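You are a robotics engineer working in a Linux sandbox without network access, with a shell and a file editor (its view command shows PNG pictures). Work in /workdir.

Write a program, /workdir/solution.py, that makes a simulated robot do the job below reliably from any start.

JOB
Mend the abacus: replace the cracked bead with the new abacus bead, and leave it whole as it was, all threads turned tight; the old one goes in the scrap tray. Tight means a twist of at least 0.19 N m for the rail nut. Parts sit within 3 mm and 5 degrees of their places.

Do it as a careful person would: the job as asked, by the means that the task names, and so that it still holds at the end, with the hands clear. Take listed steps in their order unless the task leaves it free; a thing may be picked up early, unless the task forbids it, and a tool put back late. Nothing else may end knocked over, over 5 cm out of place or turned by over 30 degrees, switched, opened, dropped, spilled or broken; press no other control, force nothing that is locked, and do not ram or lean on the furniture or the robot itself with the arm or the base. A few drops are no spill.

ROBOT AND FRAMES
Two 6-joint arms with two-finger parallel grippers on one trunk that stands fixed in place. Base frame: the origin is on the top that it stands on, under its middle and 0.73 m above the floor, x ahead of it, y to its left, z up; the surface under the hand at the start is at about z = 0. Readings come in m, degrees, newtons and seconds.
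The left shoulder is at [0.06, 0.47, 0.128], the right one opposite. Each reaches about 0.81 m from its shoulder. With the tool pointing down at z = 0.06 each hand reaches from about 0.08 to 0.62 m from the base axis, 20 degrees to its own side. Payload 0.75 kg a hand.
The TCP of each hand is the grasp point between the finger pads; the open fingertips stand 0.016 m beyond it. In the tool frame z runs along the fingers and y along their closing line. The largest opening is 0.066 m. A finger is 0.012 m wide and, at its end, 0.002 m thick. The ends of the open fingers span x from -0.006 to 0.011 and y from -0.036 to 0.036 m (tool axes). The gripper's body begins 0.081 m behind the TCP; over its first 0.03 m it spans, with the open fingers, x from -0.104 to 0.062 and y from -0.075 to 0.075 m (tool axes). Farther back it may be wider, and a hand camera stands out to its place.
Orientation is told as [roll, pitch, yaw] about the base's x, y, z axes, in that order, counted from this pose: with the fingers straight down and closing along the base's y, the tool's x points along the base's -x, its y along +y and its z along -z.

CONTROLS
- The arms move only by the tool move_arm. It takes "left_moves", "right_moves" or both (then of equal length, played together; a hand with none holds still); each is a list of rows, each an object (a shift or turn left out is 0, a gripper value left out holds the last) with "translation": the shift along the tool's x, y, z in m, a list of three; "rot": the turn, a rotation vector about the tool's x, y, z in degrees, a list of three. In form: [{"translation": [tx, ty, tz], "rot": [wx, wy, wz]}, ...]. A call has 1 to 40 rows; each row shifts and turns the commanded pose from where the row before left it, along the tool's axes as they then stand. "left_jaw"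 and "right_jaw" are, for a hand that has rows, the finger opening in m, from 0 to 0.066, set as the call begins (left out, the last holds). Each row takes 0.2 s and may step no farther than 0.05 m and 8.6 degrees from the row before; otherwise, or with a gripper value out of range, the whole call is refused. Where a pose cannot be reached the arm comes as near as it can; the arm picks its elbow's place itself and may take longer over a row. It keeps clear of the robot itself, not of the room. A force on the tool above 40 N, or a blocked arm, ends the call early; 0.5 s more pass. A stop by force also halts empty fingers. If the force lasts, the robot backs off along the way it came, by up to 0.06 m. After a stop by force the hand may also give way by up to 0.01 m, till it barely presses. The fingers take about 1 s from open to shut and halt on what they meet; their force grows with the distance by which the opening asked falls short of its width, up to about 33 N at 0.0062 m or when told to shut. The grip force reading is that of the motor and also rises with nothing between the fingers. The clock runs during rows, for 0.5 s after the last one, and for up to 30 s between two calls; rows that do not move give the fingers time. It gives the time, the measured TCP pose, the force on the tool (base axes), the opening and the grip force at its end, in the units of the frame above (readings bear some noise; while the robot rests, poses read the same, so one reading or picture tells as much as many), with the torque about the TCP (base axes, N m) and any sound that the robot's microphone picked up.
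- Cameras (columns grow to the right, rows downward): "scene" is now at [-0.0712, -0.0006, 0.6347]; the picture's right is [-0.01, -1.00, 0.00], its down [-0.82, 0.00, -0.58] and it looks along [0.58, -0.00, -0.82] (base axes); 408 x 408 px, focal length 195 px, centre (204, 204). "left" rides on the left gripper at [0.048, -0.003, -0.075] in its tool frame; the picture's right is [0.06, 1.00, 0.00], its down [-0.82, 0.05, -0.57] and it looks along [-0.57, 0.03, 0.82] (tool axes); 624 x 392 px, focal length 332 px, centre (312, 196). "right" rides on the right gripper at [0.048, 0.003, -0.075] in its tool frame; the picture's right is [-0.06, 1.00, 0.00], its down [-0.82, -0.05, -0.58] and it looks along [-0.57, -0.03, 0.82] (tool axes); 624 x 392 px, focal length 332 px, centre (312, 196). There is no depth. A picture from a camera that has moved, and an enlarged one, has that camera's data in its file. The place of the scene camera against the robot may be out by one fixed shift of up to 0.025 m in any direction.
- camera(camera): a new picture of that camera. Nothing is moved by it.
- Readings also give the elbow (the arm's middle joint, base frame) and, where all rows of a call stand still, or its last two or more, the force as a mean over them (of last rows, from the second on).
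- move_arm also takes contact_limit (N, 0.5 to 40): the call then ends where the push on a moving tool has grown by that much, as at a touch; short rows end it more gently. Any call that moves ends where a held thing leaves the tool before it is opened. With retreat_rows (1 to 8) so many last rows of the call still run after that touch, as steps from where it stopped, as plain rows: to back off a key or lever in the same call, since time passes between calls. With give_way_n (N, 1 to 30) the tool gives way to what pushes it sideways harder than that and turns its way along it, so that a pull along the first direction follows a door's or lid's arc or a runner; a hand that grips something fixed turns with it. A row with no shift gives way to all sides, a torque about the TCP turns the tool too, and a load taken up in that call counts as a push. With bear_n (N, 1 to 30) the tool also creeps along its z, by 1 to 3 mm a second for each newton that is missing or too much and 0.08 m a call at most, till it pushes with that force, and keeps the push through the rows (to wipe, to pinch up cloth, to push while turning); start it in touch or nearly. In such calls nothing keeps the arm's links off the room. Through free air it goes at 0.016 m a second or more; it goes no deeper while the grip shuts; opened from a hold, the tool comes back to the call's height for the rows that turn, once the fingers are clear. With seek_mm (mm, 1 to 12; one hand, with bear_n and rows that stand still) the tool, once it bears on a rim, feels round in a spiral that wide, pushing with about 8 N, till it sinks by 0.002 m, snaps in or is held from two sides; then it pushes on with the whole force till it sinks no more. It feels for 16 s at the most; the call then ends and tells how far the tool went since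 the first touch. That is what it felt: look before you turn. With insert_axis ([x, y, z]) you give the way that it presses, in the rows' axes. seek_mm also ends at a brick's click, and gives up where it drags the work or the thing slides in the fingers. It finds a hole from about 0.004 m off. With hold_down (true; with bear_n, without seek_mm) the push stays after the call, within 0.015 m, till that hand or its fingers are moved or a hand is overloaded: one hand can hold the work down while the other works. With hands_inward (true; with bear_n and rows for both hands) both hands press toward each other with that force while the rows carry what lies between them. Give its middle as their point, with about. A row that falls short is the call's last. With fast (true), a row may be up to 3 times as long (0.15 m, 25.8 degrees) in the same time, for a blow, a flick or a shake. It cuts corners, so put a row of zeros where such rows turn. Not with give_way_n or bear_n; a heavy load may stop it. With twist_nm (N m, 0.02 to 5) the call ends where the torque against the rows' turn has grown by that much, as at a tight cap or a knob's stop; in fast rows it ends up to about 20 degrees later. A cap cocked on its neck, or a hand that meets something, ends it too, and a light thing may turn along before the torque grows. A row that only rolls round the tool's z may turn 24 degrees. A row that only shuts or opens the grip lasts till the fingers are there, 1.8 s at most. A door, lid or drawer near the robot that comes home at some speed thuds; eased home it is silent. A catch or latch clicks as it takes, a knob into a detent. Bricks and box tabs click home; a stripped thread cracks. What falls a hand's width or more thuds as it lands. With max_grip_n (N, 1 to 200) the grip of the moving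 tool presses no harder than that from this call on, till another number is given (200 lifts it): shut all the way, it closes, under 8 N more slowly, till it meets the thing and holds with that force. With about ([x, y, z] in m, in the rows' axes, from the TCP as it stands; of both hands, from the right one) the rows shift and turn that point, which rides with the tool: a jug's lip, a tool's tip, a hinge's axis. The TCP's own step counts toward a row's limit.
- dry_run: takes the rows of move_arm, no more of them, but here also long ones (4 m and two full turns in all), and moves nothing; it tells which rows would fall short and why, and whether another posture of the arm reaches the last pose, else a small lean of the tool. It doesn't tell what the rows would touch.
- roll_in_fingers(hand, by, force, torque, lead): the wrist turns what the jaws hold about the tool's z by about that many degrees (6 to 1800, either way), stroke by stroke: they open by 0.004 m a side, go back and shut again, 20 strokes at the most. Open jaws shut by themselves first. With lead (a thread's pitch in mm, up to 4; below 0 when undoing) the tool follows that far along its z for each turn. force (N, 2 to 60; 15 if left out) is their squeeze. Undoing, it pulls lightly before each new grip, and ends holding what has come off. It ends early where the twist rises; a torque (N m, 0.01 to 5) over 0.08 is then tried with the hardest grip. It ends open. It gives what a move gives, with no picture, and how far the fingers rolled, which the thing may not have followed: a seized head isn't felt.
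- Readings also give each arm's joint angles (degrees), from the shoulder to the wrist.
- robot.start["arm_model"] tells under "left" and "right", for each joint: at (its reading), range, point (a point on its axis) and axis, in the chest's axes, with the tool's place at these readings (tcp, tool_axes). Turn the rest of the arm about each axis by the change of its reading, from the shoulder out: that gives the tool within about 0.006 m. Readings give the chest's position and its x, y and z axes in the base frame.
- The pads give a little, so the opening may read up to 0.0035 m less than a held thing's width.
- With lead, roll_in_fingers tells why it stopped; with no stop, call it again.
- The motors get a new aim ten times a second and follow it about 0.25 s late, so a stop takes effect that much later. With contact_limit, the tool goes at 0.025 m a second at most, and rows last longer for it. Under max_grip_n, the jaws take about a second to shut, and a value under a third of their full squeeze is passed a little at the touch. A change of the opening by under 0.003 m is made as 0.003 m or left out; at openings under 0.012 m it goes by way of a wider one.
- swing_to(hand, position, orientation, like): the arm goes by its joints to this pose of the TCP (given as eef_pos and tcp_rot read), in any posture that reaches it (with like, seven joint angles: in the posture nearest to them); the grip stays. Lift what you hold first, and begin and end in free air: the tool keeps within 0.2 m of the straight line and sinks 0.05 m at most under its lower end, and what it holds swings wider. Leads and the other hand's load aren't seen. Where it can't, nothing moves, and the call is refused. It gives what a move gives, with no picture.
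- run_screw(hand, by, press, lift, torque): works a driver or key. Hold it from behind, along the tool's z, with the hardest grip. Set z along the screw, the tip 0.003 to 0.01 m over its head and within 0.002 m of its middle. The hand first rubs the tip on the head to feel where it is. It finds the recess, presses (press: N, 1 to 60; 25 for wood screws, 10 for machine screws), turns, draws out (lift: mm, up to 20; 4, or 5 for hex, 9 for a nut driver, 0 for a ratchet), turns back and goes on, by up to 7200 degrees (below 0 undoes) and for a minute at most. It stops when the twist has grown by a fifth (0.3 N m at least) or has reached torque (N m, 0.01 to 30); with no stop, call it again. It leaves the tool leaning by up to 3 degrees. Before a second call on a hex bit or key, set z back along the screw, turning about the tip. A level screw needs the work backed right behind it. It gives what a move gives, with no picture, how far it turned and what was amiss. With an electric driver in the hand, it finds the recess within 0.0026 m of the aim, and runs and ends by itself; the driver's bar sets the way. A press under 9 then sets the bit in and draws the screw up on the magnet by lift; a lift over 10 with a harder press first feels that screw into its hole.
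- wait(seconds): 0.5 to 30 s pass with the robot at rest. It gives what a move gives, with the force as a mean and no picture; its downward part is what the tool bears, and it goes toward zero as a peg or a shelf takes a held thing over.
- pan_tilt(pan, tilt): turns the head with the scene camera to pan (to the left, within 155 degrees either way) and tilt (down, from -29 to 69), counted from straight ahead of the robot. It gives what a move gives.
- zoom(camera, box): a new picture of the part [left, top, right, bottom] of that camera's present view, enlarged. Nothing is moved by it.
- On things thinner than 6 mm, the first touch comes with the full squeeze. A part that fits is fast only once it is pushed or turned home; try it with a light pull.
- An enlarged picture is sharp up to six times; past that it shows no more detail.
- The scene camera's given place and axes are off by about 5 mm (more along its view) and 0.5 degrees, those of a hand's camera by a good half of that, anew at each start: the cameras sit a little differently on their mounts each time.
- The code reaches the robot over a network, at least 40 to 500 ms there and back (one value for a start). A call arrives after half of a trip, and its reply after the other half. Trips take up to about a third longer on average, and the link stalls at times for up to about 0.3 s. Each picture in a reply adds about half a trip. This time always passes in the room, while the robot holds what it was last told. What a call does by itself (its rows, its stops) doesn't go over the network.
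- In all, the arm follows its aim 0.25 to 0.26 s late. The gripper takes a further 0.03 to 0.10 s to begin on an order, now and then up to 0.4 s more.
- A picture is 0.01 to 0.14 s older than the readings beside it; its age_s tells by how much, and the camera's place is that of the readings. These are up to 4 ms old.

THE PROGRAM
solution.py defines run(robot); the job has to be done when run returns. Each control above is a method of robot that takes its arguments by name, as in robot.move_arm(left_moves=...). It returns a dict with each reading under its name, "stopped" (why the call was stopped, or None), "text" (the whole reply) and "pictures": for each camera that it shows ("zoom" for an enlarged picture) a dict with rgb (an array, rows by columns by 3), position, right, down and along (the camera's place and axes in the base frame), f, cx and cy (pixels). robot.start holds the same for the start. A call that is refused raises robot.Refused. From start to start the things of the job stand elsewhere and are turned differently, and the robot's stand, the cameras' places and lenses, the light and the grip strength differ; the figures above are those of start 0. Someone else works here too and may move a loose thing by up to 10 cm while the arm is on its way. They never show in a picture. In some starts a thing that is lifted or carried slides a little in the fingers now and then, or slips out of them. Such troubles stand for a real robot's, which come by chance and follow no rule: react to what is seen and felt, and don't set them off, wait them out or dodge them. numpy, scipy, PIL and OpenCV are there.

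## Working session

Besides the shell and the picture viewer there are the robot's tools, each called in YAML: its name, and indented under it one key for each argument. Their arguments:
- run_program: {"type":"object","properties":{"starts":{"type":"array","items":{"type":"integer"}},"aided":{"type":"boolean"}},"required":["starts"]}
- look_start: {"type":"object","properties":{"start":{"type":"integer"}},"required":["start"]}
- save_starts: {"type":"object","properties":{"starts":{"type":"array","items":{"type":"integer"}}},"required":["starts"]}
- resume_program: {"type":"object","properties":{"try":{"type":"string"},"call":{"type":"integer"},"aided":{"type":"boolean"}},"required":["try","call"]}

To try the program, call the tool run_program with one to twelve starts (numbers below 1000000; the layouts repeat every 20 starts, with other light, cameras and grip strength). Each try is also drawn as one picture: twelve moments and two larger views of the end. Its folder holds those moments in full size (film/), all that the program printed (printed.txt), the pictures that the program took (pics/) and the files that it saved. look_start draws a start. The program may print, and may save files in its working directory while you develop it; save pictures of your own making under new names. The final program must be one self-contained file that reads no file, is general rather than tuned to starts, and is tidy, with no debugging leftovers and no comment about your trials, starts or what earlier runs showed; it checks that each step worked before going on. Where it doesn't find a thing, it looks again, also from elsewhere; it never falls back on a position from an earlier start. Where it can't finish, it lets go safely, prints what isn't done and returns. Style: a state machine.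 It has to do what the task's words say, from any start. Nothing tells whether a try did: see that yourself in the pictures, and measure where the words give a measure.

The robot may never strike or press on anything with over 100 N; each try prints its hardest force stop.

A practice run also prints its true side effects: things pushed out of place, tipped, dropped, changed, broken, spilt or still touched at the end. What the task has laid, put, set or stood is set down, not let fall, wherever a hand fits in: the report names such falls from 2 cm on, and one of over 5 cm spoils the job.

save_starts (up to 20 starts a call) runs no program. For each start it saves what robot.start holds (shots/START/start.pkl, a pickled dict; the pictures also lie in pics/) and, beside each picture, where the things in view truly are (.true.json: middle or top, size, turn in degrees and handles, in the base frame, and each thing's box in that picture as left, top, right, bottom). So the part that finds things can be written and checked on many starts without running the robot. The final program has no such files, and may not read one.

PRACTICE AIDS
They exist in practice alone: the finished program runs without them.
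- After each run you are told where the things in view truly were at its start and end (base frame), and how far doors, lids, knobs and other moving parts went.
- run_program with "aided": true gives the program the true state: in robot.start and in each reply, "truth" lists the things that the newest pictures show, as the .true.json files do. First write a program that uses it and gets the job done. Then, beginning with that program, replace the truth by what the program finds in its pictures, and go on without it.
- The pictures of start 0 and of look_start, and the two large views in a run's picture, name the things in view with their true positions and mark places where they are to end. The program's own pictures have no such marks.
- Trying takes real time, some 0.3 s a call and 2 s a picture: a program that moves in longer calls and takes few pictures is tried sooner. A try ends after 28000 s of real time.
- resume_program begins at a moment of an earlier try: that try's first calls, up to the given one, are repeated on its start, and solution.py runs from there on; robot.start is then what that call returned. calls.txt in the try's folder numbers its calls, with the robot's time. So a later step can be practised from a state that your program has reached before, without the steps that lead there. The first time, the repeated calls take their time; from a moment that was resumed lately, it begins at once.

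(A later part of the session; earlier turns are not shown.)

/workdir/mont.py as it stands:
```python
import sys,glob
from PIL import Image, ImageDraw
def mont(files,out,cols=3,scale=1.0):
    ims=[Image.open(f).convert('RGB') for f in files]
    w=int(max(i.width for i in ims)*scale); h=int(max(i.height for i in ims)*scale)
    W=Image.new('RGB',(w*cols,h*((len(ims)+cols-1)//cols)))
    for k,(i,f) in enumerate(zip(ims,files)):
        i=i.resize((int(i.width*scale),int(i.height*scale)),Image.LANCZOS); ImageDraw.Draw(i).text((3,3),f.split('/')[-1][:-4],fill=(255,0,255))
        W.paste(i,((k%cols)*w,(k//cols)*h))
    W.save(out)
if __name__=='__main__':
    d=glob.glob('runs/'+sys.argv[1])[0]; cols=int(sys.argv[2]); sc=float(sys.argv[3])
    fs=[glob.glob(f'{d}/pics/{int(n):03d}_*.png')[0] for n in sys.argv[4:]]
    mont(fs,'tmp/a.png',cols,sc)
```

```bash
cd /workdir; cat src/e_eyes.py src/f_plan.py src/z_debug.py
```

```text
# ---------------------------------------------------------------- the parts, and keeping track of them
class Part:
    """A bead, a nut or the rail. Its origin is the middle of its underside; `home` is its place in the axes of the abacus."""

    def __init__(self, kind, name, home, where='abacus'):
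        self.kind, self.name, self.home = kind, name, np.array(home, float)
        self.where = where                  # abacus, stud (a nut that is not tight), hand, table, tray or lost
        self.T, self.rise = None, 0         # its last known pose off the abacus; how far a nut stands over its seat
        self.arm, self.tries = None, 0      # the arm that serves its place; the attempts made at its present step
        self.shape = getattr(Shape(), kind)((0, 0, 0))
        self.width = {'nut': .025, 'rail': .03}.get(kind, .028)
        self.entry = STUD_TOP if kind in ('nut', 'rail') else ROD_TOP
        self.spine = np.outer(np.linspace(-.09, .09, 9) if kind == 'rail' else [0], (1, 0, 0))

    def hold(self, pitch=0):
        """Its pose in the tool's axes when well gripped. A nut sits on the wrist's axis; over a bead the gripper's body tips up a little."""
        pitch += .03 * (self.kind in ('bead', 'cracked'))
        return pose((0 if self.kind == 'nut' else .002, 0, .009)) @ inv(grasp_pose(UP * .0085, 0, pitch))


class Eyes:
    """Finds the abacus, the parts and the tray in pictures."""

    def __init__(self, robot, belief, room):
        self.robot, self.belief, self.room = robot, belief, room
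        self.nuts = [Part('nut', name + ' rail nut', (end * STUD_X, 0, RAIL_Z + RAIL_H)) for name, end in (('near', -1), ('far', 1))]
        self.rail = Part('rail', 'rail', (0, 0, RAIL_Z))
        self.beads = {(rod, tier): Part('bead', 'bead', (rod * ROD_GAP, 0, BEAM_Z + tier * BEAD_H)) for rod in RODS for tier in TIERS}
        self.parts = [*self.nuts, self.rail, *self.beads.values()]
        self.tray, self.abacus_in_scene, self.mistakes = None, None, []
        self.stand, self.bulk = Shape().stand(), Shape()
        for size in BULK:
            self.bulk.box(np.add(size, .004) * (-1, -1, 0), np.add(size, .004), PLAIN)

    def lying(self, where):
        return [part for part in self.parts if part.where == where]

    def home(self, part, height=None, yaw=0):
        """The part's pose at its place, or over it with its underside at the given height."""
        return self.belief.abacus @ level(part.home, yaw, part.home[2] + part.rise if height is None else height)

    def frame(self, without=None):
        return Shape().frame([part for part in self.lying('abacus') if part is not without])

    def loose_bodies(self, arm, without=None):
        """The load and any loose nut, in the camera's axes."""
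        bodies = [(part, inv(arm.eye) @ self.home(part)) for part in self.lying('stud')] + [(arm.load, inv(arm.mount) @ arm.hold)]
        return [(part.shape, T) for part, T in bodies if part and part is not without]

    # the scene camera
    def scene(self, middle=None, radius=None):
        """A picture of the scene camera, or of a part of its view."""
        pic = Picture(self.robot.camera(camera='scene')['pictures']['scene'])
        return pic if middle is None else self.enlarged(pic, middle, radius)

    def enlarged(self, pic, middle, radius):
        X = apply(inv(pic.told), middle)
        half = min(pic.f * radius / X[2], pic.size.min() / 2)
        u = np.clip(pic.pixels(X), half, pic.size - half)
        return Picture(self.robot.zoom(camera='scene', box=np.r_[u - half, u + half].round().tolist())['pictures']['zoom'], pic.table)

    def scene_eye(self, pic):
        return pose(self.belief.abacus[:3, 3] - self.abacus_in_scene) @ pic.told

    def find_abacus(self):
        """Its pose as the scene camera has it, or None."""
        whole = self.scene()
        view = TopView(whole, whole.told, [], .05)
        timber = view.seen & (view.red > .25) & (view.blue < -.12) & (XY[..., 0] > .05)
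        labels, count = ndimage.label(ndimage.binary_closing(timber, iterations=5))
        blobs = sorted((XY[labels == k + 1] for k in range(count)), key=lambda blob: abs(np.log(len(blob) * CELL ** 2 / .025)))
        shape = self.frame().stand()
        for blob in (blob for blob in blobs[:3] if len(blob) > 500):
            middle, (x, y) = blob.mean(0), np.linalg.eigh(np.cov(blob.T))[1][:, 1]
            pic = self.enlarged(whole, (*middle, .07), .19)
            for turn in (0, .4, -.4, .8, -.8, 1.2, -1.2, 1.6):
                guess = inv(pic.told) @ level(middle, np.arctan2(y, x) + turn)
                fit = Fit(pic, shape, guess, [.025, .025, .015, .008, .008, .15]).search((20, 10, 5, 2.5)).refine()
                if fit.share > .7 and fit.count > 150:
                    self.abacus_in_scene = (pic.told @ fit.T)[:3, 3]
                    return pic.told @ fit.T
        return None

    # the abacus in a hand's camera
    def fit_frame(self, arm, pic, spread, without=None):
        guess, pivot = inv(arm.eye) @ self.belief.abacus, apply(inv(self.belief.abacus), arm.T[:3, 3])
        others = [(self.stand, guess)] + self.loose_bodies(arm) + ([(without.shape, inv(arm.eye) @ self.home(without))] if without else [])
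        shape = self.frame(without)
        fit = Fit(pic, shape, guess, spread, others, pivot).refine()
        if fit.share < .7:
            fit = max(fit, Fit(pic, shape, guess, 1.5 * spread, others, pivot).search((5, 2.5)).refine(), key=lambda f: f.share)
        return fit if fit.share > .5 and fit.count > 30 else None

    def sight(self, arm, pic, without=None):
        """Learn from the picture how the hand lies against the frame; True if that was seen."""
        belief, floor = self.belief, np.repeat([.0012, .005], 3)
        H = belief.against_abacus(arm)
        if (belief.doubt(H) > np.repeat([.003, .015], 3)).any():
            fit = Fit(pic, self.frame().stand(), inv(arm.eye) @ belief.abacus, 1.5 * belief.doubt(H) + floor, self.loose_bodies(arm),
                      apply(inv(belief.abacus), arm.T[:3, 3])).search((20, 10, 5, 2.5)).refine()
            if fit.share < .6 or fit.count < 100:
                return False
            belief.learn(H, -fit.offset, 40 * np.linalg.inv(fit.information) + np.diag(np.repeat([.001, .003], 3) ** 2))
            H = belief.against_abacus(arm)
        fit = self.fit_frame(arm, pic, 1.5 * belief.doubt(H) + floor, without)
        if fit:
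            belief.learn(H, -fit.offset, 6 * np.linalg.inv(fit.information) + np.diag(np.repeat([.0002, .001], 3) ** 2))
        return fit is not None

    def redness(self, arm, pic):
        """How red each bead over the beam looks, where it can be seen."""
        u = np.stack(np.meshgrid(*(np.arange(0, n, 4) for n in pic.size)), -1).reshape(-1, 2)
        u = u[pic.shows(u)]
        eye = inv(self.belief.abacus) @ arm.eye
        rays = pic.rays(u) @ eye[:3, :3].T
        depth, material = self.frame().cast(eye[:3, 3], rays)
        u, X = u[material == BEAD], eye[:3, 3] + rays[material == BEAD] * depth[material == BEAD, None]
        places = np.c_[np.round(X[:, 0] / ROD_GAP), np.floor((X[:, 2] - BEAM_Z) / BEAD_H)]
        samples = {place: pic.red[u[:, 1], u[:, 0]][(places == place).all(1)] for place in self.beads}
        return {place: np.median(red) for place, red in samples.items() if len(red) >= 6}

    # single parts in a hand's camera
    def fit_part(self, arm, pic, part, guess, spread):
        """The part's pose in the tool's axes, from a guess of it, or None."""
        abacus = inv(arm.eye) @ self.belief.abacus
        others = [(self.stand, abacus), (self.frame(part), abacus)] + self.loose_bodies(arm, part)
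        fit = Fit(pic, part.shape, inv(arm.mount) @ guess, spread, others, UP * .0085).search().refine()
        return arm.mount @ fit.T if fit.share > .55 and fit.count > 20 and fit.likeness() > .6 else None

    def gauge(self, arm, pic):
        """Measure how the load lies in the fingers; True if it was seen."""
        for ease in (1, 3):
            spread = np.array([.002 * ease, .0007, .002 * ease, .015, .06 * ease, .015 if arm.load.kind == 'rail' else 1e-4])
            hold = self.fit_part(arm, pic, arm.load, arm.hold, spread)
            if hold is not None:
                arm.hold = hold
                return True
        return False

    def find_on_stud(self, arm, pic, nut):
        """The true pose of a nut that sits on its stud, or None; its rise is noted."""
        guess = inv(arm.T) @ self.home(nut)
        seen = self.fit_part(arm, pic, nut, guess, [.002, .002, .003, .02, .02, 1e-4])
        if seen is None:
            return None
        nut.rise = (arm.T @ seen)[2, 3] - nut.home[2]
        return arm.T @ seen

    def load_on_frame(self, arm):
        """The pose of the load in the frame's own axes, from one picture of both, or None."""
        pic = arm.picture()
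        if self.gauge(arm, pic):
            fit = self.fit_frame(arm, pic, np.array([.002, .002, .003, .01, .015, .008]))
            if fit:
                return inv(arm.mount @ fit.T) @ arm.hold
        return None

    def find_on_table(self, arm, part):
        """Look closely at the part where it should lie, and note its pose; True if it is there."""
        pic = arm.picture()
        self.room.note(self.top_view(arm, pic, 0))
        guess = part.T
        if part.kind != 'rail':
            found = self.strays(self.top_view(arm, pic, .009).discs(), part)
            guess = level(min(found + [part.T] * (not found), key=lambda T: np.linalg.norm((T - part.T)[:2, 3]))[:2, 3], heading(arm.T))
        seen = self.fit_part(arm, pic, part, inv(arm.T) @ guess, [.005, .005, .003, .01, .01, .05 if part.kind == 'rail' else 1e-4])
        if seen is None:
            return False
        T, _, H = arm.true(arm.q)
        lever = T[:3, :3] @ seen[:3, 3]
        self.belief.learn((H[2] + np.cross(H[3:].T, lever)[:, 2])[None], [-(T @ seen)[2, 3]], [[.001 ** 2]])
        T = arm.T @ seen
        part.T = level(T[:2, 3], heading(T))
        return True

    # the table
    def top_view(self, arm, pic, height):
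        return TopView(pic, arm.eye, [(self.bulk, self.belief.abacus)] + ([(arm.load.shape, arm.T @ arm.hold)] if arm.load else []), height)

    def strays(self, found, part):
        """Those poses among the found things that could be this part's, as no other part is known to lie there."""
        taken = [other.T for other in self.lying('table') if other is not part and other.kind == part.kind]
        return [T for kind, T in found if kind == part.kind and all(np.linalg.norm((T - U)[:2, 3]) > .02 for U in taken)]

    def scan(self, view_at):
        """Take in the table, the tray and any lost part from a picture, given as top views by height; returns the cells seen."""
        floor = view_at(0)
        self.room.note(floor)
        for T in view_at(TRAY_H * .7).trays()[:1]:
            self.tray = T
        view = view_at(.009)
        for part in self.lying('lost'):
            for T in self.strays(view.rails() if part.kind == 'rail' else view.discs(), part):
                if sum(np.linalg.norm(T[:2, 3] - xy) < .02 for xy in self.mistakes) < 2:
                    flipped = part.T is not None and np.cos(heading(T) - heading(part.T)) < 0
                    part.where, part.T = 'table', T @ level((0, 0), np.pi * flipped)
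                    break
        return floor.seen

    def scan_hand(self, arm):
        pic = arm.picture()
        return self.scan(lambda height: self.top_view(arm, pic, height))

    def scan_scene(self):
        whole, seen = self.scene(), False
        for pic in [whole] + [self.enlarged(whole, (.26, y, 0), .28) for y in (.17, -.17)]:
            seen = seen | self.scan(lambda height: TopView(pic, self.scene_eye(pic), [(self.bulk, self.belief.abacus)], height))
        return seen

    def in_tray(self, view):
        """Whether a bead shows amid the red of the tray."""
        found = view.match(1 - view.scarlet, .011, (.006, .012), [0], .55)
        return any((np.abs(apply(inv(self.tray), T[:3, 3])[:2]) < TRAY - .005).all() for _, T in found)

    def low_things(self, without=None, tray=True):
        """The cells under the parts on the table and under the tray."""
        mask = np.zeros(XY.shape[:2], bool)
        for part in self.lying('table'):
            if part is not without:
                mask |= patch(part.T, np.array([FRAME_X if part.kind == 'rail' else .014, .015]))
        return mask | patch(self.tray, TRAY) if tray and self.tray is not None else mask


# ---------------------------------------------------------------- choosing poses
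YAWS = np.radians(np.arange(0, 360, 15))
HOVER = .04


class Planner:
    """Chooses routes, viewpoints, grasps and free spots that the arms can reach with room to spare."""

    def __init__(self, arms, eyes, room):
        self.arms, self.eyes, self.room = arms, eyes, room

    def margins(self, arm, tools, layers, opening):
        """The clearance of each tool pose, or -1 where it is out of reach."""
        tools = np.array(tools)
        reached = (np.linalg.norm(arm.overreach(tools), axis=1) < .001) & (np.abs(arm.chain.roll_at(tools)) < TWIST)
        reached &= np.linalg.norm(arm.chain.wrist_at(tools) - arm.chain.shoulder, axis=1) > .2
        margins = np.full(len(tools), -1.)
        if reached.any():
            margins[reached] = self.room.clearance(arm, tools[reached], layers, opening)
        return margins

    def route(self, arm, T):
        """The lowest route to T that keeps clear of everything."""
        layers = self.room.layers(self.eyes.low_things())
        for height in (.06, .12, .215, .31):
            way = arm.route(T, height)
            across = [arm.within_reach(raised(arm.T, max(0, height - arm.T[2, 3])))] + [W for W in way if W[2, 3] > height - 1e-3]
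            if self.room.clearance(arm, across, layers, arm.width).min() > .012:
                break
        return way

    def viewpoints(self, arm, target, distance, pitches):
        """Tool poses from which the camera has the target in plain view, the nearest first."""
        tools = [grasp_pose((0, 0, 0), yaw, pitch) for yaw in YAWS for pitch in pitches]
        tools = [pose(target - apply(T, arm.mount[:3, 3] + distance * np.array([-.36, 0, .93]))) @ T for T in tools]
        margins = self.margins(arm, tools, self.room.layers(self.eyes.low_things()), WIDE)
        now, roll = arm.T, arm.chain.roll_at
        return sorted((T for T, margin in zip(tools, margins) if margin > .025),
                      key=lambda T: np.linalg.norm((T - now)[:3, 3]) + .1 * abs(roll(T) - roll(now)))

    def table_view(self, xy, arms):
        """An arm and a pose from which it sees this spot of the table past the abacus, or None."""
        target, abacus = np.r_[xy, .015], inv(self.eyes.belief.abacus)
        for pitches, distance in (((-.3, -.1), .3), ((-.3, -.1, .15), .38), ((.15, .4), .38)):
            for arm in arms:
                for T in self.viewpoints(arm, target, distance, pitches):
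                    eye, spot = apply(abacus @ T, arm.mount[:3, 3]), apply(abacus, target)
                    if np.isinf(self.eyes.bulk.cast(eye, unit(spot - eye)[None])[0][0]):
                        return arm, T
        return None

    def grasp(self, part):
        """The arm, the part's pose in its fingers and the part's yaw for taking it off the table, or None."""
        layers, options = self.room.layers(self.eyes.low_things(part)), []
        yaws = heading(part.T) + (np.array([0, np.pi]) if part.kind == 'rail' else YAWS)
        for arm in self.arms:
            for pitch in np.radians([0, 10, -10, 20, -20, 30, -30, 40, -40]):
                hold = part.hold(pitch)
                tools = np.array([level(part.T[:2, 3], yaw) @ inv(hold) for yaw in yaws])
                margins = self.margins(arm, tools, layers, part.width + .014)
                costs = 3 * (arm is not part.arm) + 2 * (pitch != 0) + 2 * abs(pitch) + 300 * np.maximum(.022 - margins, 0)
                costs += np.array([0, 1]) if part.kind == 'rail' else .2 * np.abs(arm.chain.roll_at(tools))
                options += [(cost, arm, hold, yaw) for cost, yaw, margin in zip(costs, yaws, margins) if margin > .002]
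        return min(options, key=lambda option: option[0])[1:] if options else None

    def spot(self, arm, goal):
        """A pose on the bare table for the arm's load, as near the goal as may be, where the part's own arm can take it squarely."""
        part, low = arm.load, self.eyes.low_things()
        layers, free = self.room.layers(low), distances(low | ~self.room.bare | patch(self.eyes.belief.abacus, np.array(BULK[0])))
        places = XY[::8, ::8][free[::8, ::8] > .035]
        spots = np.array([level((0, 0), yaw) for yaw in YAWS[::2]])[None].repeat(len(places), 0)
        spots[:, :, :2, 3] = places[:, None]
        flat, opening = spots.reshape(-1, 4, 4), part.width + .016
        around = free[cells(np.einsum('mij,nj->mni', flat[:, :3, :3], part.spine) + flat[:, None, :3, 3])].min(1)
        here = self.margins(arm, flat @ inv(arm.hold), layers, opening)
        squarely = self.margins(part.arm, flat @ inv(part.hold()), layers, opening)
        if part.kind != 'rail':
            squarely = squarely.reshape(spots.shape[:2]).max(1).repeat(spots.shape[1])
        margins = np.minimum(here, squarely)
        strain = sum(np.linalg.norm(flat[:, :3, 3] - user.chain.shoulder, axis=1) > .56 for user in (arm, part.arm))
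        costs = np.linalg.norm(flat[:, :2, 3] - goal, axis=1) + 12 * np.maximum(.03 - margins, 0) + 5 * np.maximum(.055 - around, 0)
        costs += .04 * strain + .02 * np.abs(arm.chain.roll_at(flat) - arm.chain.roll_at(arm.T))
        usable = np.flatnonzero((margins > .01) & (around > .03))
        return flat[usable[costs[usable].argmin()]] if len(usable) else None

    def over_tray(self, arm, hold):
        """The tool pose that lays a bead, held like this, in the middle of the tray, or None."""
        tray = self.eyes.tray
        upright = [tray @ level((0, 0), yaw, TRAY_FLOOR + .002) @ inv(hold) for yaw in YAWS]
        tools = [arm.within_reach(T) for T in upright]
        margins = self.margins(arm, tools, self.room.layers(self.eyes.low_things(tray=False)), .04)
        leans = np.array([np.arccos(min(1, -T[2, 2])) for T in tools])
        costs = 3 * leans + 300 * np.maximum(.02 - margins, 0) + .5 * np.abs(np.cos(YAWS)) + .1 * np.abs(arm.chain.roll_at(np.array(tools)))
        usable = np.flatnonzero((margins > .004) & (leans < .4))
        return tools[usable[costs[usable].argmin()]] if len(usable) else None

    def stroke(self, nut):
        """The ends of a wrist stroke, as yaws against the abacus; from the first the camera sees the frame broadside."""
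        middle = wrap(nut.arm.chain.azimuth(self.eyes.home(nut)[:3, 3]) - heading(self.eyes.belief.abacus))
        look = max((turn for turn in wrap(np.array([-.5, .5]) * np.pi - middle) if abs(turn) < TWIST), key=abs)
        return middle + look, middle - np.sign(look) * TWIST


# ================= development only: logging layer
import pickle, traceback, time as _time
np.set_printoptions(precision=2, suppress=True, linewidth=220)
_D = dict(t=0, n=0, log=None, pics=[], job=None, calls=0, recs=[])
def LOG(*a):
    if _D['log']: _D['log'].write('%6.1f ' % _D['t'] + ' '.join(str(x) for x in a) + '\n'); _D['log'].flush()
def _wrap(cls, name, after=None, before=None):
    f = getattr(cls, name)
    def g(self, *a, **k):
        if before: before(self, *a, **k)
        r = f(self, *a, **k)
        if after: after(self, r, *a, **k)
        return r
    g.__name__ = name; setattr(cls, name, g)
def _mm(v): return np.asarray(v) * 1000
def _g(d): return '%s %s' % (_mm(d[:3]), np.degrees(d[3:]))
def _flush():
    for pic in _D['pics']:
        im = np.where(pic.blind[..., None], pic.rgb * .7 + [0, 0, 50], pic.rgb).astype(np.uint8)
        for u, good in pic.marks.values():
            for a, ok in zip(u.round().astype(int), good):
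                if 0 <= a[0] < im.shape[1] and 0 <= a[1] < im.shape[0]: cv2.circle(im, tuple(a.tolist()), 1, (0, 255, 255) if ok else (255, 0, 255), -1)
        cv2.imwrite('v%03d.jpg' % pic.n, im[..., ::-1], [cv2.IMWRITE_JPEG_QUALITY, 88])
    _D['pics'] = []
def _pic(self, r, *a, **k):
    if len(_D['pics']) > 3: _flush()
    _D['n'] += 1; self.n = _D['n']; self.marks = {}; _D['pics'].append(self)
_wrap(Picture, '__init__', _pic)
def _refined(self, r, *a, **k):
    P, N, C = self.visible_edges(4)
    if len(P) >= 12:
        u = self.pic.pixels(apply(self.T, P)); o, s = self.pic.edges(u, N, C, 2)
        self.pic.marks[len(self.shape.bands) > 20] = (u, (np.abs(o) < 1.2) & (s > 3))
    LOG('      fit v%03d n%d %.2f %d' % (self.pic.n, len(self.shape.bands), self.share, self.count), _g(self.offset))
_wrap(Fit, 'refine', _refined)
_wrap(Fit, 'likeness', lambda s, r: LOG('      like %.2f' % r) if r < .75 else None)
def _shot(s, r): _D['recs'].append((r.n, s.hand, r.told, s.mount, s.width, s.T, s.belief.abacus, s.hold, s.load and s.load.kind, [(p.kind, p.where, p.home, p.rise, p.T) for p in _D['job'].eyes.parts]))
_wrap(Arm, 'picture', _shot)
def _read(s, r, reply):
    _D['t'] = reply.get('time_s', 0)
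    if reply.get('stopped'): LOG('   STOP', reply['stopped'], 'w', s.width)
    for l in reply.get('text', '').split('\n'):
        if 'sound' in l or 'short' in l: LOG('   TEXT', l[:200])
_wrap(Arm, 'read', _read)
def _settle0(s, T, *a, **k): s._m = s.miss(s.within_reach(T))[0]; s._t = _D['t']
_wrap(Arm, 'settle', lambda s, r, T, *a, **k: LOG('    settle', r, '%.1fs' % (_D['t'] - s._t), _mm(s._m[:3]), '->', _g(s.miss(s.within_reach(T))[0])), _settle0)
_wrap(Arm, 'line', lambda s, r, T, *a, **k: LOG('    line', _mm(T[:3, 3]).round(), 'miss', _g(s.miss(s.within_reach(T))[0])))
_wrap(Arm, 'grip', lambda s, r, jaw, *a: LOG('    grip', jaw, a, 'w', s.width))
_wrap(Arm, 'set_aim', lambda s, r: LOG('    set_aim', np.degrees(s.bias)))
_wrap(Job, 'travel', lambda s, r, T, *a: LOG('   travel', s.arm.hand, _mm(T[:3, 3]).round(), 'yaw %.0f lean %.0f' % (np.degrees(heading(T)), np.degrees(np.arccos(min(1, -s.arm.T[2, 2])))), 'top %.0f' % (1000 * s._top), 'miss', _mm(s.arm.miss(s.arm.within_reach(T))[0][:3])))
_wrap(Planner, 'route', lambda s, r, *a: setattr(_D['job'], '_top', max(W[2, 3] for W in r)))
_wrap(Eyes, 'gauge', lambda s, r, arm, pic: LOG('    gauge', r, _g(gap(arm.hold, arm.load.hold()))))
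_wrap(Eyes, 'sight', lambda s, r, *a: LOG('    sight', r, _mm(s.belief.x[:2]), '%.2f' % np.degrees(s.belief.x[2])))
_wrap(Eyes, 'find_on_stud', lambda s, r, arm, pic, nut: LOG('    stud', None if r is None else _mm((inv(s.belief.abacus) @ r)[:3, 3] - nut.home)))
_wrap(Eyes, 'load_on_frame', lambda s, r, arm: LOG('    on_frame', None if r is None else (_mm(r[:3, 3]), _mm(apply(r, arm.load.spine[[0, -1]])[:, 2])), 'belief', _mm((inv(s.belief.abacus) @ arm.T @ arm.hold)[:3, 3])))
_wrap(Eyes, 'find_on_table', lambda s, r, arm, part: LOG('    on_table', r, _mm(part.T[:2, 3]), '%.1f' % np.degrees(heading(part.T))))
_wrap(Eyes, 'redness', lambda s, r, *a: LOG('    redness', len(r), sorted((round(float(v), 2), k) for k, v in r.items())[:3]))
_wrap(Eyes, 'scan', lambda s, r, *a: LOG('    scan v%03d tray' % _D['n'], None if s.tray is None else _mm(s.tray[:2, 3]), [(p.name, _mm(p.T[:2, 3])) for p in s.lying('table')]))
_wrap(Eyes, 'in_tray', lambda s, r, *a: LOG('    in_tray', r))
def _state(name):
    def before(s):
        if name != 'choose': LOG(name.upper(), s.part.name if s.part else '', s.arm.hand if s.arm else '')
    _wrap(Job, name, None, before)
for _n in 'survey inspect resight search unscrew take_off set_down pick_up scrap put_on screw_on tighten recover check finish report'.split(): _state(_n)
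def _save():
    job = _D['job']; _flush()
    cv2.imwrite('room.png', np.dstack([job.room.bare * 255, job.room.taken * 255, patch(job.belief.abacus, np.array(BULK[0])) * 255]).astype(np.uint8)[::-1, ::-1])
    pickle.dump((_D['recs'], job.belief.x), open('log.pkl', 'wb'))
def run(robot):
    _D['log'] = open('log.txt', 'w'); _D['job'] = job = Job(robot)
    try: job.run()
    except Exception: LOG(traceback.format_exc()); print(traceback.format_exc()[-700:])
    finally: _save()
    print('t %.0f stops %d' % (_D['t'], job.stops))
```

```bash
cd /workdir; ls runs/011_start0 | head -20; grep -E '^ *[0-9.]+ [A-Z]|STOP|TEXT' runs/011_start0/log.txt | cut -c1-150
```

```text
calls.txt
film
film.png
log.pkl
log.txt
pics
printed.txt
room.png
solution.py
v001.jpg
v002.jpg
v003.jpg
v004.jpg
v005.jpg
v006.jpg
v007.jpg
v008.jpg
v009.jpg
v010.jpg
v011.jpg
   0.0 SURVEY  
  11.0 INSPECT  
  27.1 SEARCH new bead left
  30.8 UNSCREW near rail nut left
  52.0    STOP stopped in row 13 (left hand): the force on the tool passed its limit at 59 N (the readings are from after the stop); the commanded pos
  52.0 RECOVER near rail nut left
  57.6 UNSCREW near rail nut left
 210.8 SET_DOWN near rail nut left
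 220.4 UNSCREW far rail nut left
 238.6    STOP stopped in row 13 (left hand): the force on the tool passed its limit at 47 N (the readings are from after the stop); the commanded pos
 238.6 RECOVER far rail nut left
 244.3 UNSCREW far rail nut left
 347.9 SET_DOWN far rail nut left
 357.3 TAKE_OFF rail left
 370.1 SET_DOWN rail left
 381.0 TAKE_OFF bead left
 393.3 SET_DOWN bead left
 404.8 TAKE_OFF bead left
 420.7 SET_DOWN bead left
 431.0 TAKE_OFF cracked bead left
 450.2 SCRAP cracked bead left
 450.2 SET_DOWN cracked bead left
 461.2 SEARCH cracked bead left
 474.4 PICK_UP cracked bead right
 478.0 SEARCH cracked bead right
 481.3 PICK_UP cracked bead right
 484.9 SEARCH cracked bead right
 492.8 PICK_UP cracked bead right
 501.8 SEARCH cracked bead left
 505.9 PICK_UP cracked bead left
 509.9 SEARCH cracked bead left
 541.2 FINISH cracked bead left
 544.5 REPORT cracked bead left
```

```bash
cd /workdir; awk '$1>=30 && $1<=75' runs/011_start0/log.txt | cut -c1-170; echo ......; awk '$1>=431 && $1<=512' runs/011_start0/log.txt | cut -c1-170
```

```text
  30.8    travel left [250. 420. 320.] yaw -17 lean 0 top 320 miss [2.06 0.03 0.2 ]
  30.8     scan v017 tray [ 313.   -203.34] [('new bead', array([193.5 ,   0.49]))]
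  30.8     scan v017 tray [ 313.   -203.34] [('new bead', array([193.5 ,   0.49]))]
  30.8     scan v017 tray [ 313.86 -203.73] [('new bead', array([193.5 ,   0.49]))]
  30.8 UNSCREW near rail nut left
  39.2    travel left [335. 199. 206.] yaw 180 lean 0 top 315 miss [-2.64 -0.37  0.81]
  39.2       fit v018 n185 0.62 116 [0.03 0.2  0.56] [ 0.06 -0.23 -0.04]
  39.2       fit v018 n185 0.63 117 [0.03 0.2  0.56] [ 0.07 -0.23 -0.04]
  39.2     sight True [335.49 102.59] 269.97
  39.2       fit v018 n7 0.90 96 [-0.04 -0.37 -0.74] [-0.22 -0.05  0.  ]
  39.2     stud [-0.03 -0.4  -0.74]
  41.1     settle True 1.9s [-3.39 -0.52  1.26] -> [ 0.41 -0.53  1.64] [-0.08 -0.28  0.34]
  42.4     line [335. 199. 180.] miss [ 0.05  0.78 -0.46] [-0.13  0.05 -0.02]
  42.4       fit v019 n185 0.60 105 [-0.3  -0.34 -0.2 ] [-0.   -0.08 -0.02]
  42.4       fit v019 n185 0.61 106 [-0.3  -0.34 -0.21] [ 0.   -0.08 -0.02]
  42.4     sight True [335.33 102.72] 269.97
  42.4       fit v019 n7 0.84 107 [-0.07 -0.49 -0.02] [ 0.07 -0.18  0.  ]
  42.4     stud [-0.04 -0.48 -0.77]
  44.3     settle True 1.9s [-0.47  0.95 -0.12] -> [0.4  0.35 0.76] [-0.46 -0.27 -0.03]
  45.4     grip 0 (200,) w 0.0244
  52.0    STOP stopped in row 13 (left hand): the force on the tool passed its limit at 59 N (the readings are from after the stop); the commanded pose is now the measure
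  52.0 RECOVER near rail nut left
  55.2     grip 0.039 () w 0.0377
  56.7     line [360. 195. 209.] miss [-2.92 -6.48 -7.48] [ 0.49  0.96 -1.53]
  57.6     set_aim [0. 0. 0. 0. 0. 0.]
  57.6 UNSCREW near rail nut left
  62.9    travel left [335. 199. 205.] yaw 180 lean 0 top 218 miss [ 0.07 -1.18  1.89]
  62.9       fit v020 n185 0.62 120 [-0.59 -0.35  0.16] [ 0.21 -0.02  0.06]
  62.9       fit v020 n185 0.62 120 [-0.59 -0.35  0.16] [ 0.21 -0.02  0.06]
  62.9     sight True [335.17 103.03] 270.00
  62.9       fit v020 n7 0.82 89 [-0.02  0.1   0.37] [-0.06  0.03  0.  ]
  62.9     stud [-0.02  0.1  -0.4 ]
  62.9     settle True 0.0s [ 0.24 -1.46  2.79] -> [ 0.24 -1.46  2.79] [-0.39 -0.2   0.45]
  65.3     line [335. 199. 180.] miss [ 0.55  2.25 -3.3 ] [ 0.4  -0.17 -0.  ]
  65.3       fit v021 n185 0.65 115 [0.09 0.01 0.2 ] [ 0.09 -0.06 -0.03]
  65.3       fit v021 n185 0.65 115 [0.09 0.01 0.2 ] [ 0.09 -0.06 -0.03]
  65.3     sight True [335.18 102.95] 269.99
  65.3       fit v021 n7 0.87 111 [-0.05  0.27  0.4 ] [ 0.09 -0.07  0.  ]
  65.3     stud [-0.04  0.28 -0.  ]
  67.2     settle True 1.9s [ 0.12  2.03 -2.41] -> [ 0.38 -0.65  0.48] [-0.34 -0.05  0.14]
  68.5     grip 0 (200,) w 0.0232
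......
 431.0     line [126. 222.  56.] miss [-0.66 -0.26 -0.93] [ 0.47  0.28 -0.49]
 431.0       fit v064 n6 0.96 72 [-0.22  0.25  0.24] [ 0.02  0.14 -0.  ]
 431.0     on_table True [132.01 224.42] -90.1
 431.0 TAKE_OFF cracked bead left
 436.5    travel left [335. 100. 188.] yaw -90 lean 2 top 215 miss [-1.11 -0.71  0.7 ]
 436.5       fit v065 n159 0.64 207 [-0.67  0.08 -0.57] [-0.04  0.09  0.  ]
 436.5       fit v065 n159 0.63 203 [-0.69  0.08 -0.54] [-0.04  0.1   0.01]
 436.5     sight True [335.05 102.11] 269.86
 436.5     settle True 0.0s [-1.37 -0.25  1.27] -> [-1.37 -0.25  1.27] [-0.16  0.18  0.59]
 439.7     line [335. 100. 100.] miss [ 0.8   0.6  -0.72] [ 0.42 -0.1  -0.43]
 439.7       fit v066 n159 0.75 251 [-0.43 -0.7   0.12] [ 0.09 -0.   -0.01]
 439.7     sight True [334.94 102.12] 269.85
 445.4     settle False 5.7s [ 0.26  0.97 -0.14] -> [ 0.44 -0.02  0.84] [-0.51 -0.64  0.42]
 446.5     grip 0 () w 0.0273
 450.2     line [335. 100. 188.] miss [-0.96 -1.09  3.29] [-0.64 -0.09 -0.28]
 450.2       fit v067 n6 0.84 58 [-0.06 -0.04  1.47] [ 0.35 -0.36  0.  ]
 450.2     gauge True [-0.04  0.01 -1.47] [-0.35 -0.36  0.01]
 450.2 SCRAP cracked bead left
 450.2 SET_DOWN cracked bead left
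 456.0    travel left [243. -82.  56.] yaw -120 lean 2 top 215 miss [ 3.21  0.52 -1.64]
 456.0       fit v068 n6 0.96 66 [ 0.02  0.01 -0.05] [ 0.31  0.29 -0.  ]
 456.0     gauge True [-0.01  0.07 -1.42] [-0.66 -0.07  0.02]
 458.6     line [243. -82.  14.] miss [-0.25 -1.17 -2.53] [-0.15  0.22  0.17]
 459.7     grip 0.042 () w 0.0412
 461.2     line [240. -79.  56.] miss [-0.64 -2.23  6.62] [-0.82  0.   -0.43]
 461.2       fit v069 n6 0.36 29 [-1.17  0.33  3.1 ] [-0.08  0.08 -0.  ]
 461.2     on_table False [244.25 -78.83] -120.2
 461.2 SEARCH cracked bead left
 467.6    travel left [250. 420. 320.] yaw -17 lean 0 top 320 miss [-1.24 -2.45 -3.43]
 471.2    travel right [296. -53. 281.] yaw 75 lean 23 top 316 miss [-0.98  1.05  0.86]
 471.2       fit v070 n157 0.79 258 [ 4.81  7.85 -6.68] [ 2.19 -3.75 -1.39]
 471.2       fit v070 n153 0.76 204 [-1.24  0.74  0.45] [-0.1  -0.15 -0.05]
 471.2     sight True [337.2  103.61] 270.13
 474.4    travel right [ 236. -117.  221.] yaw 75 lean 6 top 274 miss [-0.19 -0.3   0.01]
 474.4     scan v071 tray [ 313.86 -203.73] [('near rail nut', array([229.2, 255.5])), ('far rail nut', array([213.16,  79.57])), ('rail', array([146.67, 144.04])), ('bea
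 474.4 PICK_UP cracked bead right
 478.0    travel right [250. -78.  58.] yaw 120 lean 2 top 197 miss [ 0.51 -1.18 -0.45]
 478.0       fit v072 n6 0.29 22 [-1.36 -0.12  3.06] [-0.09  0.06 -0.  ]
 478.0     on_table False [250.73 -79.38] 120.0
 478.0 SEARCH cracked bead right
 481.3    travel right [ 272. -112.  221.] yaw 120 lean 6 top 221 miss [-1.16  0.68 -3.09]
 481.3     scan v073 tray [ 313.86 -203.73] [('near rail nut', array([229.2, 255.5])), ('far rail nut', array([213.16,  79.57])), ('rail', array([146.67, 144.04])), ('bea
 481.3 PICK_UP cracked bead right
 484.9    travel right [249. -77.  58.] yaw 120 lean 2 top 196 miss [ 1.59 -0.36  2.37]
 484.9       fit v074 n6 0.28 22 [-1.25 -0.36  3.25] [-0.04  0.09 -0.  ]
 484.9     on_table False [250.04 -78.49] 120.0
 484.9 SEARCH cracked bead right
 488.1    travel right [ 271. -111.  221.] yaw 120 lean 6 top 221 miss [ 2.52 -0.19  0.51]
 488.1     scan v075 tray [ 313.86 -203.73] [('near rail nut', array([229.2, 255.5])), ('far rail nut', array([213.16,  79.57])), ('rail', array([146.67, 144.04])), ('bea
 492.8    travel right [ 250. -420.  320.] yaw 17 lean 0 top 320 miss [ 0.09 -0.13 -1.08]
 492.8     scan v078 tray [ 314.68 -202.26] [('near rail nut', array([229.2, 255.5])), ('far rail nut', array([213.16,  79.57])), ('rail', array([146.67, 144.04])), ('bea
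 492.8     scan v078 tray [ 314.68 -202.26] [('near rail nut', array([229.2, 255.5])), ('far rail nut', array([213.16,  79.57])), ('rail', array([146.67, 144.04])), ('bea
 492.8     scan v078 tray [ 315.49 -202.63] [('near rail nut', array([229.2, 255.5])), ('far rail nut', array([213.16,  79.57])), ('rail', array([146.67, 144.04])), ('bea
 492.8 PICK_UP cracked bead right
 496.5    travel right [ 250. -420.  320.] yaw 17 lean 0 top 320 miss [-0.94  1.24  0.66]
 501.8    travel left [ 74. 101.  57.] yaw -150 lean 32 top 310 miss [ 2.92 -1.07  1.94]
 501.8       fit v079 n6 0.26 25 [-6.13 -0.47  8.87] [ 0.05 -0.11  0.  ]
 501.8     on_table False [70.97 99.34] -150.0
 501.8 SEARCH cracked bead left
 505.9    travel left [165. 187. 276.] yaw -135 lean 8 top 276 miss [-0.11 -1.94 -1.35]
 505.9     scan v080 tray [ 315.49 -202.63] [('near rail nut', array([229.2, 255.5])), ('far rail nut', array([213.16,  79.57])), ('rail', array([146.67, 144.04])), ('bea
 505.9 PICK_UP cracked bead left
 509.9    travel left [72. 98. 57.] yaw -150 lean 32 top 253 miss [0.23 0.52 0.73]
 509.9       fit v081 n6 0.29 28 [-9.2  -0.44  8.62] [ 0.   -0.08  0.  ]
 509.9     on_table False [69.42 96.4 ] -150.0
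 509.9 SEARCH cracked bead left
```

View /workdir/runs/011_start0/film.png

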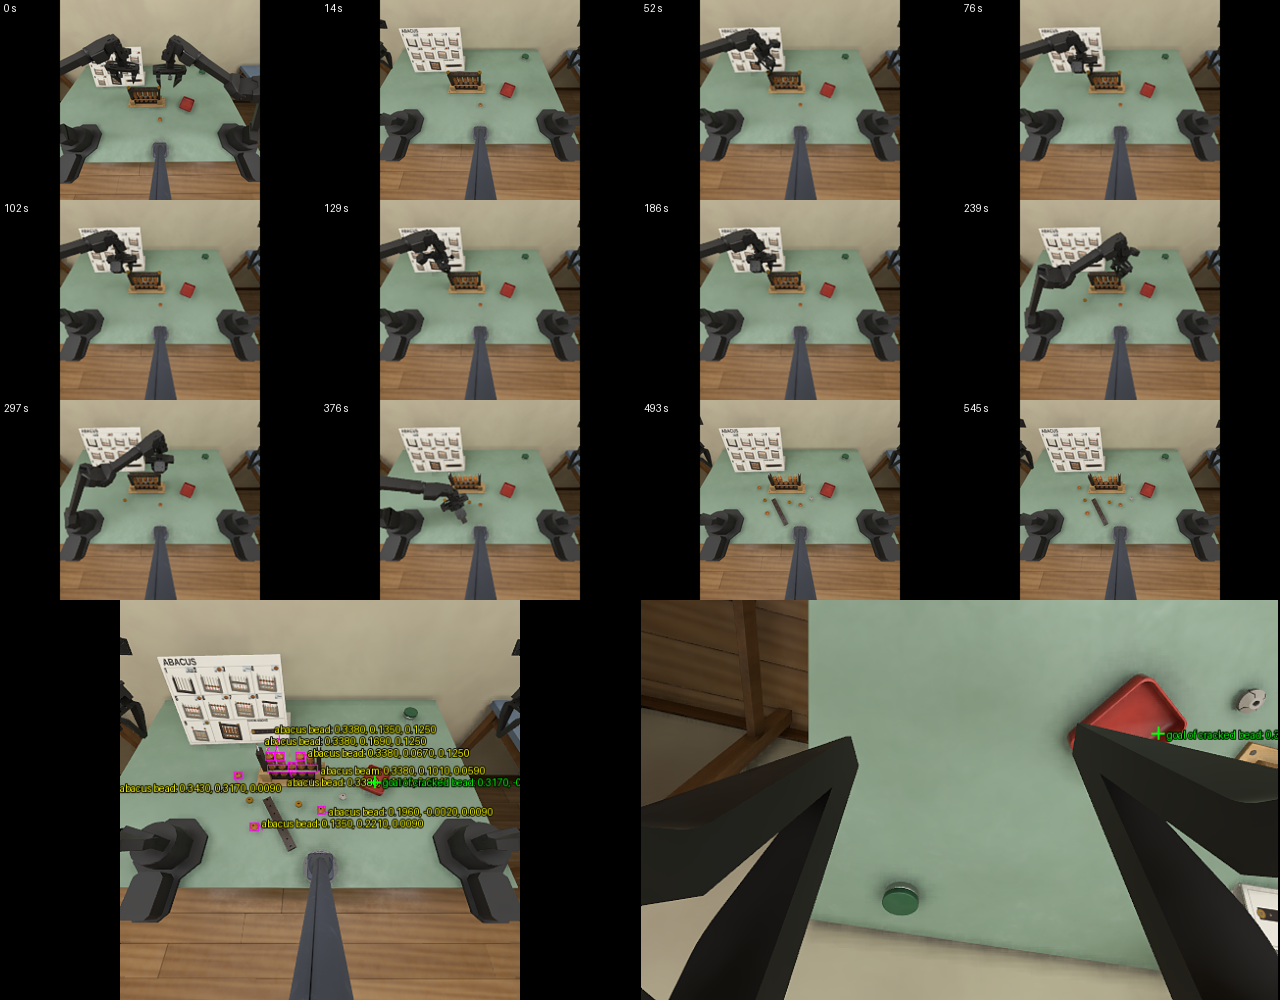

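```bash
cd /workdir; python3 -c "
from mont import mont
mont(['runs/011_start0/v%03d.jpg'%k for k in (68,69,72,74,79,67)],'tmp/a.png',2,1)"; sed -n 1,200p runs/011_start0/calls.txt | cut -c1-200 | sed -n 24,40p
```

```text
24 39.4 s camera
25 41.1 s move_arm
26 42.4 s move_arm
27 42.6 s camera
28 44.3 s move_arm
29 45.4 s move_arm
30 48.7 s move_arm
31 52.0 s move_arm
32 53.2 s wait
33 54.4 s wait
34 55.2 s move_arm
35 56.7 s move_arm
36 57.6 s swing_to
37 62.9 s move_arm
38 63.1 s camera
39 65.3 s move_arm
40 65.4 s camera
```

View /workdir/tmp/a.png

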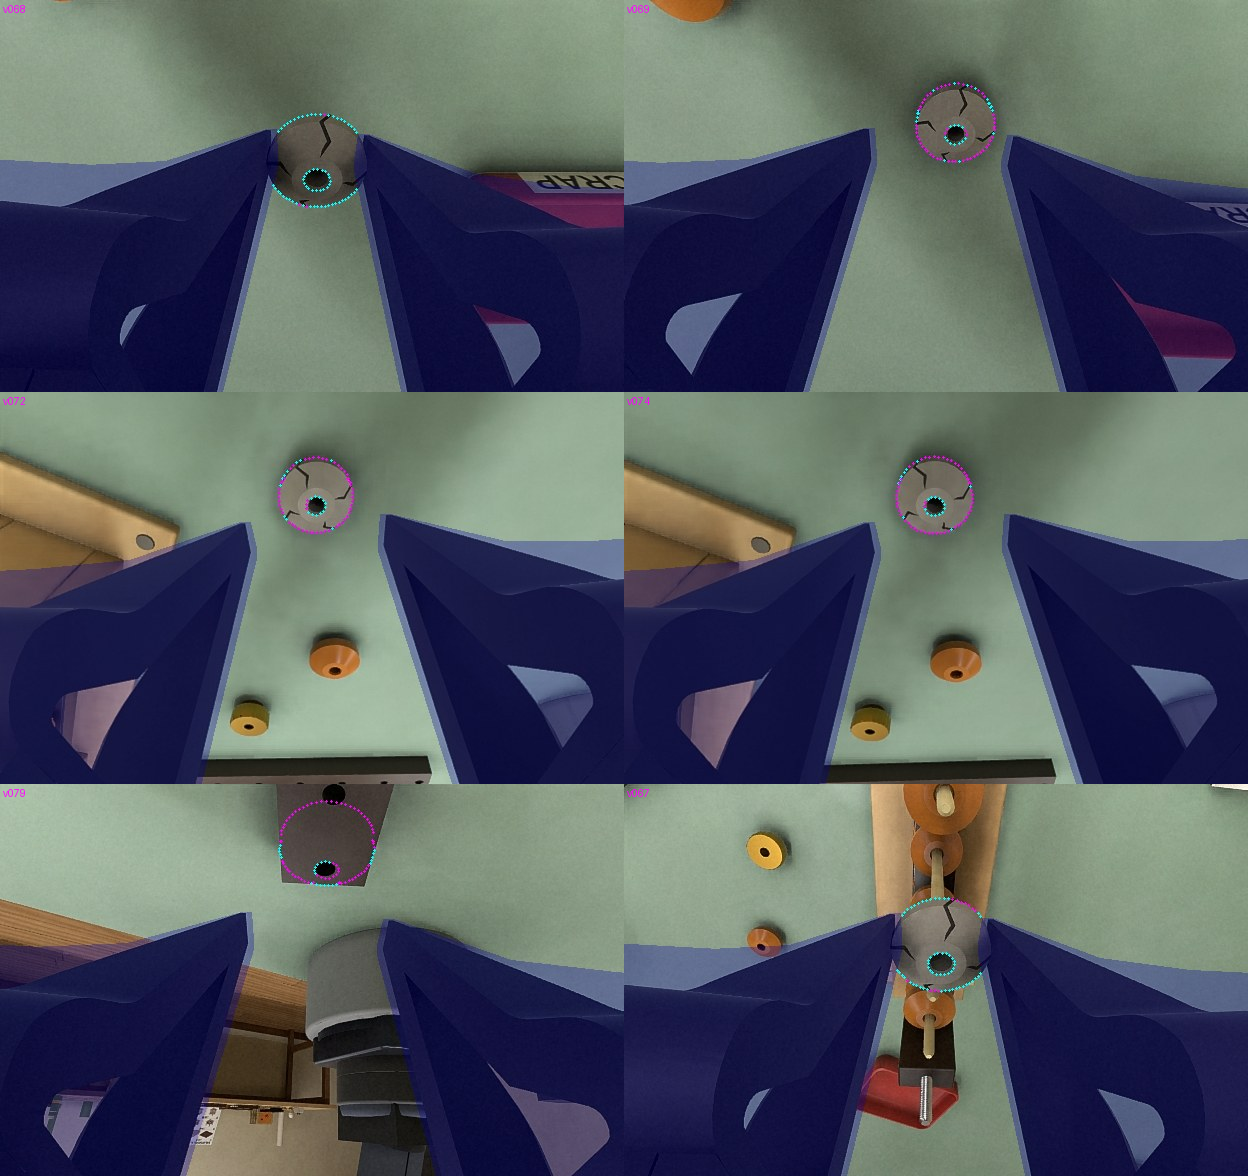

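```bash
cd /workdir; ls runs/011_start0/film; grep STOP runs/011_start*/log.txt | cut -c1-330; for s in 4 6 14; do echo == $s; grep -E '^ *[0-9.]+ [A-Z]|STOP|TEXT' runs/011_start$s/log.txt | cut -c1-60 | awk '{printf "%s %s %s %s | ", $1,$2,$3,$NF} END {print ""}'; done
```

```text
00_0s.png
01_14s.png
02_52s.png
03_76s.png
04_102s.png
05_129s.png
06_186s.png
07_239s.png
08_297s.png
09_376s.png
10_493s.png
11_545s.png
runs/011_start0/log.txt:  52.0    STOP stopped in row 13 (left hand): the force on the tool passed its limit at 59 N (the readings are from after the stop); the commanded pose is now the measured one w 0.0377
runs/011_start0/log.txt: 238.6    STOP stopped in row 13 (left hand): the force on the tool passed its limit at 47 N (the readings are from after the stop); the commanded pose is now the measured one w 0.0374
runs/011_start14/log.txt: 706.4    STOP stopped in row 7 (left hand): the held thing left the tool; the commanded pose is now the measured one w 0.0
runs/011_start14/log.txt: 726.0    STOP stopped in row 5 (left hand): the held thing left the tool; the commanded pose is now the measured one w 0.0
runs/011_start14/log.txt:1427.5    STOP the twist at the wrist rose to the torque asked for w 0.066
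runs/011_start4/log.txt:1029.5    STOP the twist at the wrist rose to the torque asked for w 0.0656
runs/011_start6/log.txt: 412.0    STOP stopped in row 1 (left hand): the force on the tool passed its limit at 49 N (the readings are from after the stop); the commanded pose is now the measured one w 0.0421
runs/011_start6/log.txt: 428.3    STOP stopped in row 1 (left hand): the force on the tool passed its limit at 43 N (the readings are from after the stop); the commanded pose is now the measured one w 0.0421
runs/011_start6/log.txt: 839.0    STOP the twist at the wrist rose to the torque asked for w 0.066
runs/011_start6/log.txt:1016.5    STOP the twist at the wrist rose to the torque asked for w 0.0387
== 4
0.0 SURVEY  SURVEY | 10.1 INSPECT  INSPECT | 27.1 SEARCH new right | 31.4 UNSCREW near right | 138.8 SET_DOWN near right | 148.6 UNSCREW far right | 260.9 SET_DOWN far left | 270.6 TAKE_OFF rail left | 293.3 SET_DOWN rail right | 305.4 TAKE_OFF bead right | 323.3 SET_DOWN bead right | 336.1 TAKE_OFF bead right | 356.1 SET_DOWN bead right | 368.4 TAKE_OFF cracked right | 384.6 SCRAP cracked right | 400.6 PICK_UP new right | 420.2 SET_DOWN new right | 433.9 PICK_UP new right | 446.8 PUT_ON new right | 466.7 PUT_ON new right | 489.8 PICK_UP bead right | 508.0 SET_DOWN bead left | 516.0 PICK_UP bead left | 536.5 PUT_ON bead right | 558.5 PUT_ON bead right | 576.3 PICK_UP bead right | 589.0 PUT_ON bead right | 608.8 PICK_UP rail right | 620.9 PUT_ON rail right | 647.0 PICK_UP near right | 658.7 PUT_ON near right | 675.4 SCREW_ON near right | 752.9 TIGHTEN near right | 845.8 PICK_UP far right | 860.6 PUT_ON far left | 883.4 SCREW_ON far left | 970.4 TIGHTEN far left | 1029.5 STOP the ask | 1031.9 CHECK left left | 1031.9 FINISH left left | 1035.2 REPORT left left | 
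== 6
0.0 SURVEY  SURVEY | 9.5 INSPECT  INSPECT | 24.1 SEARCH new left | 35.6 UNSCREW near left | 148.3 SET_DOWN near left | 158.2 UNSCREW far left | 278.1 SET_DOWN far left | 288.6 TAKE_OFF rail left | 302.4 SET_DOWN rail left | 313.3 TAKE_OFF bead left | 328.1 SET_DOWN bead left | 339.7 TAKE_OFF bead left | 356.9 SET_DOWN bead left | 368.7 TAKE_OFF cracked left | 386.0 SCRAP cracked left | 398.3 PICK_UP new left | 412.0 STOP stopped th | 412.0 RECOVER new left | 417.2 PICK_UP new left | 428.3 STOP stopped th | 428.3 RECOVER new left | 433.4 PICK_UP new left | 451.0 SET_DOWN new left | 463.1 PICK_UP new left | 473.7 PUT_ON new left | 497.2 PICK_UP bead left | 511.7 PUT_ON bead left | 531.4 PICK_UP bead left | 542.9 PUT_ON bead left | 548.4 SET_DOWN bead left | 559.9 PICK_UP bead left | 568.8 PUT_ON bead left | 593.1 PICK_UP rail left | 603.3 PUT_ON rail left | 623.3 PICK_UP near left | 634.9 PUT_ON near left | 653.5 PUT_ON near left | 663.2 SCREW_ON near left | 744.4 TIGHTEN near left | 839.0 STOP the ask | 841.2 PICK_UP far left | 855.6 PUT_ON far left | 877.8 SCREW_ON far left | 946.4 TIGHTEN far left | 1016.5 STOP the ask | 1018.6 CHECK left left | 1018.6 FINISH left left | 1023.5 REPORT left left | 
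== 14
0.0 SURVEY  SURVEY | 8.9 INSPECT  INSPECT | 24.0 SEARCH new left | 29.8 UNSCREW near left | 148.2 SET_DOWN near left | 158.8 UNSCREW far left | 349.5 UNSCREW far left | 372.2 SET_DOWN far left | 381.7 TAKE_OFF rail left | 399.3 SET_DOWN rail left | 411.3 TAKE_OFF bead left | 429.3 SET_DOWN bead left | 440.8 TAKE_OFF bead left | 457.6 SET_DOWN bead left | 468.4 TAKE_OFF cracked left | 484.9 SCRAP cracked left | 501.7 PICK_UP new left | 518.8 PICK_UP new right | 528.3 SET_DOWN new right | 537.4 PICK_UP new right | 556.2 PUT_ON new left | 581.8 PICK_UP bead left | 593.9 PUT_ON bead left | 618.1 PICK_UP bead left | 629.4 PUT_ON bead left | 653.0 PICK_UP rail left | 668.0 PUT_ON rail left | 692.2 PICK_UP near left | 703.9 PUT_ON near left | 706.4 STOP stopped thing | 706.4 RECOVER near left | 712.4 SEARCH near left | 714.2 PICK_UP near left | 726.0 STOP stopped thing | 726.0 RECOVER near left | 731.9 SEARCH near left | 733.8 PICK_UP near left | 743.9 SET_DOWN near left | 753.1 PICK_UP near left | 763.2 PUT_ON near left | 780.3 PUT_ON near left | 789.7 PUT_ON near left | 790.7 SET_DOWN near left | 802.1 PICK_UP near left | 815.5 PUT_ON near left | 831.5 PUT_ON near left | 847.1 PUT_ON near left | 857.7 SCREW_ON near left | 921.1 TIGHTEN near left | 990.5 PICK_UP far left | 1002.3 PUT_ON far left | 1025.1 PUT_ON far left | 1042.1 PUT_ON far left | 1056.8 PUT_ON far left | 1073.3 PUT_ON far left | 1090.1 PUT_ON far left | 1106.0 PUT_ON far left | 1118.2 PUT_ON far left | 1133.4 PUT_ON far left | 1150.2 PUT_ON far left | 1167.6 PUT_ON far left | 1181.9 PUT_ON far left | 1198.8 PUT_ON far left | 1215.1 PUT_ON far left | 1231.4 PUT_ON far left | 1246.3 PUT_ON far left | 1263.8 SCREW_ON far left | 1344.5 TIGHTEN far left | 1427.5 STOP the ask | 1429.8 CHECK left left | 1429.8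 FINISH left left | 1434.2 REPORT left left | 
```

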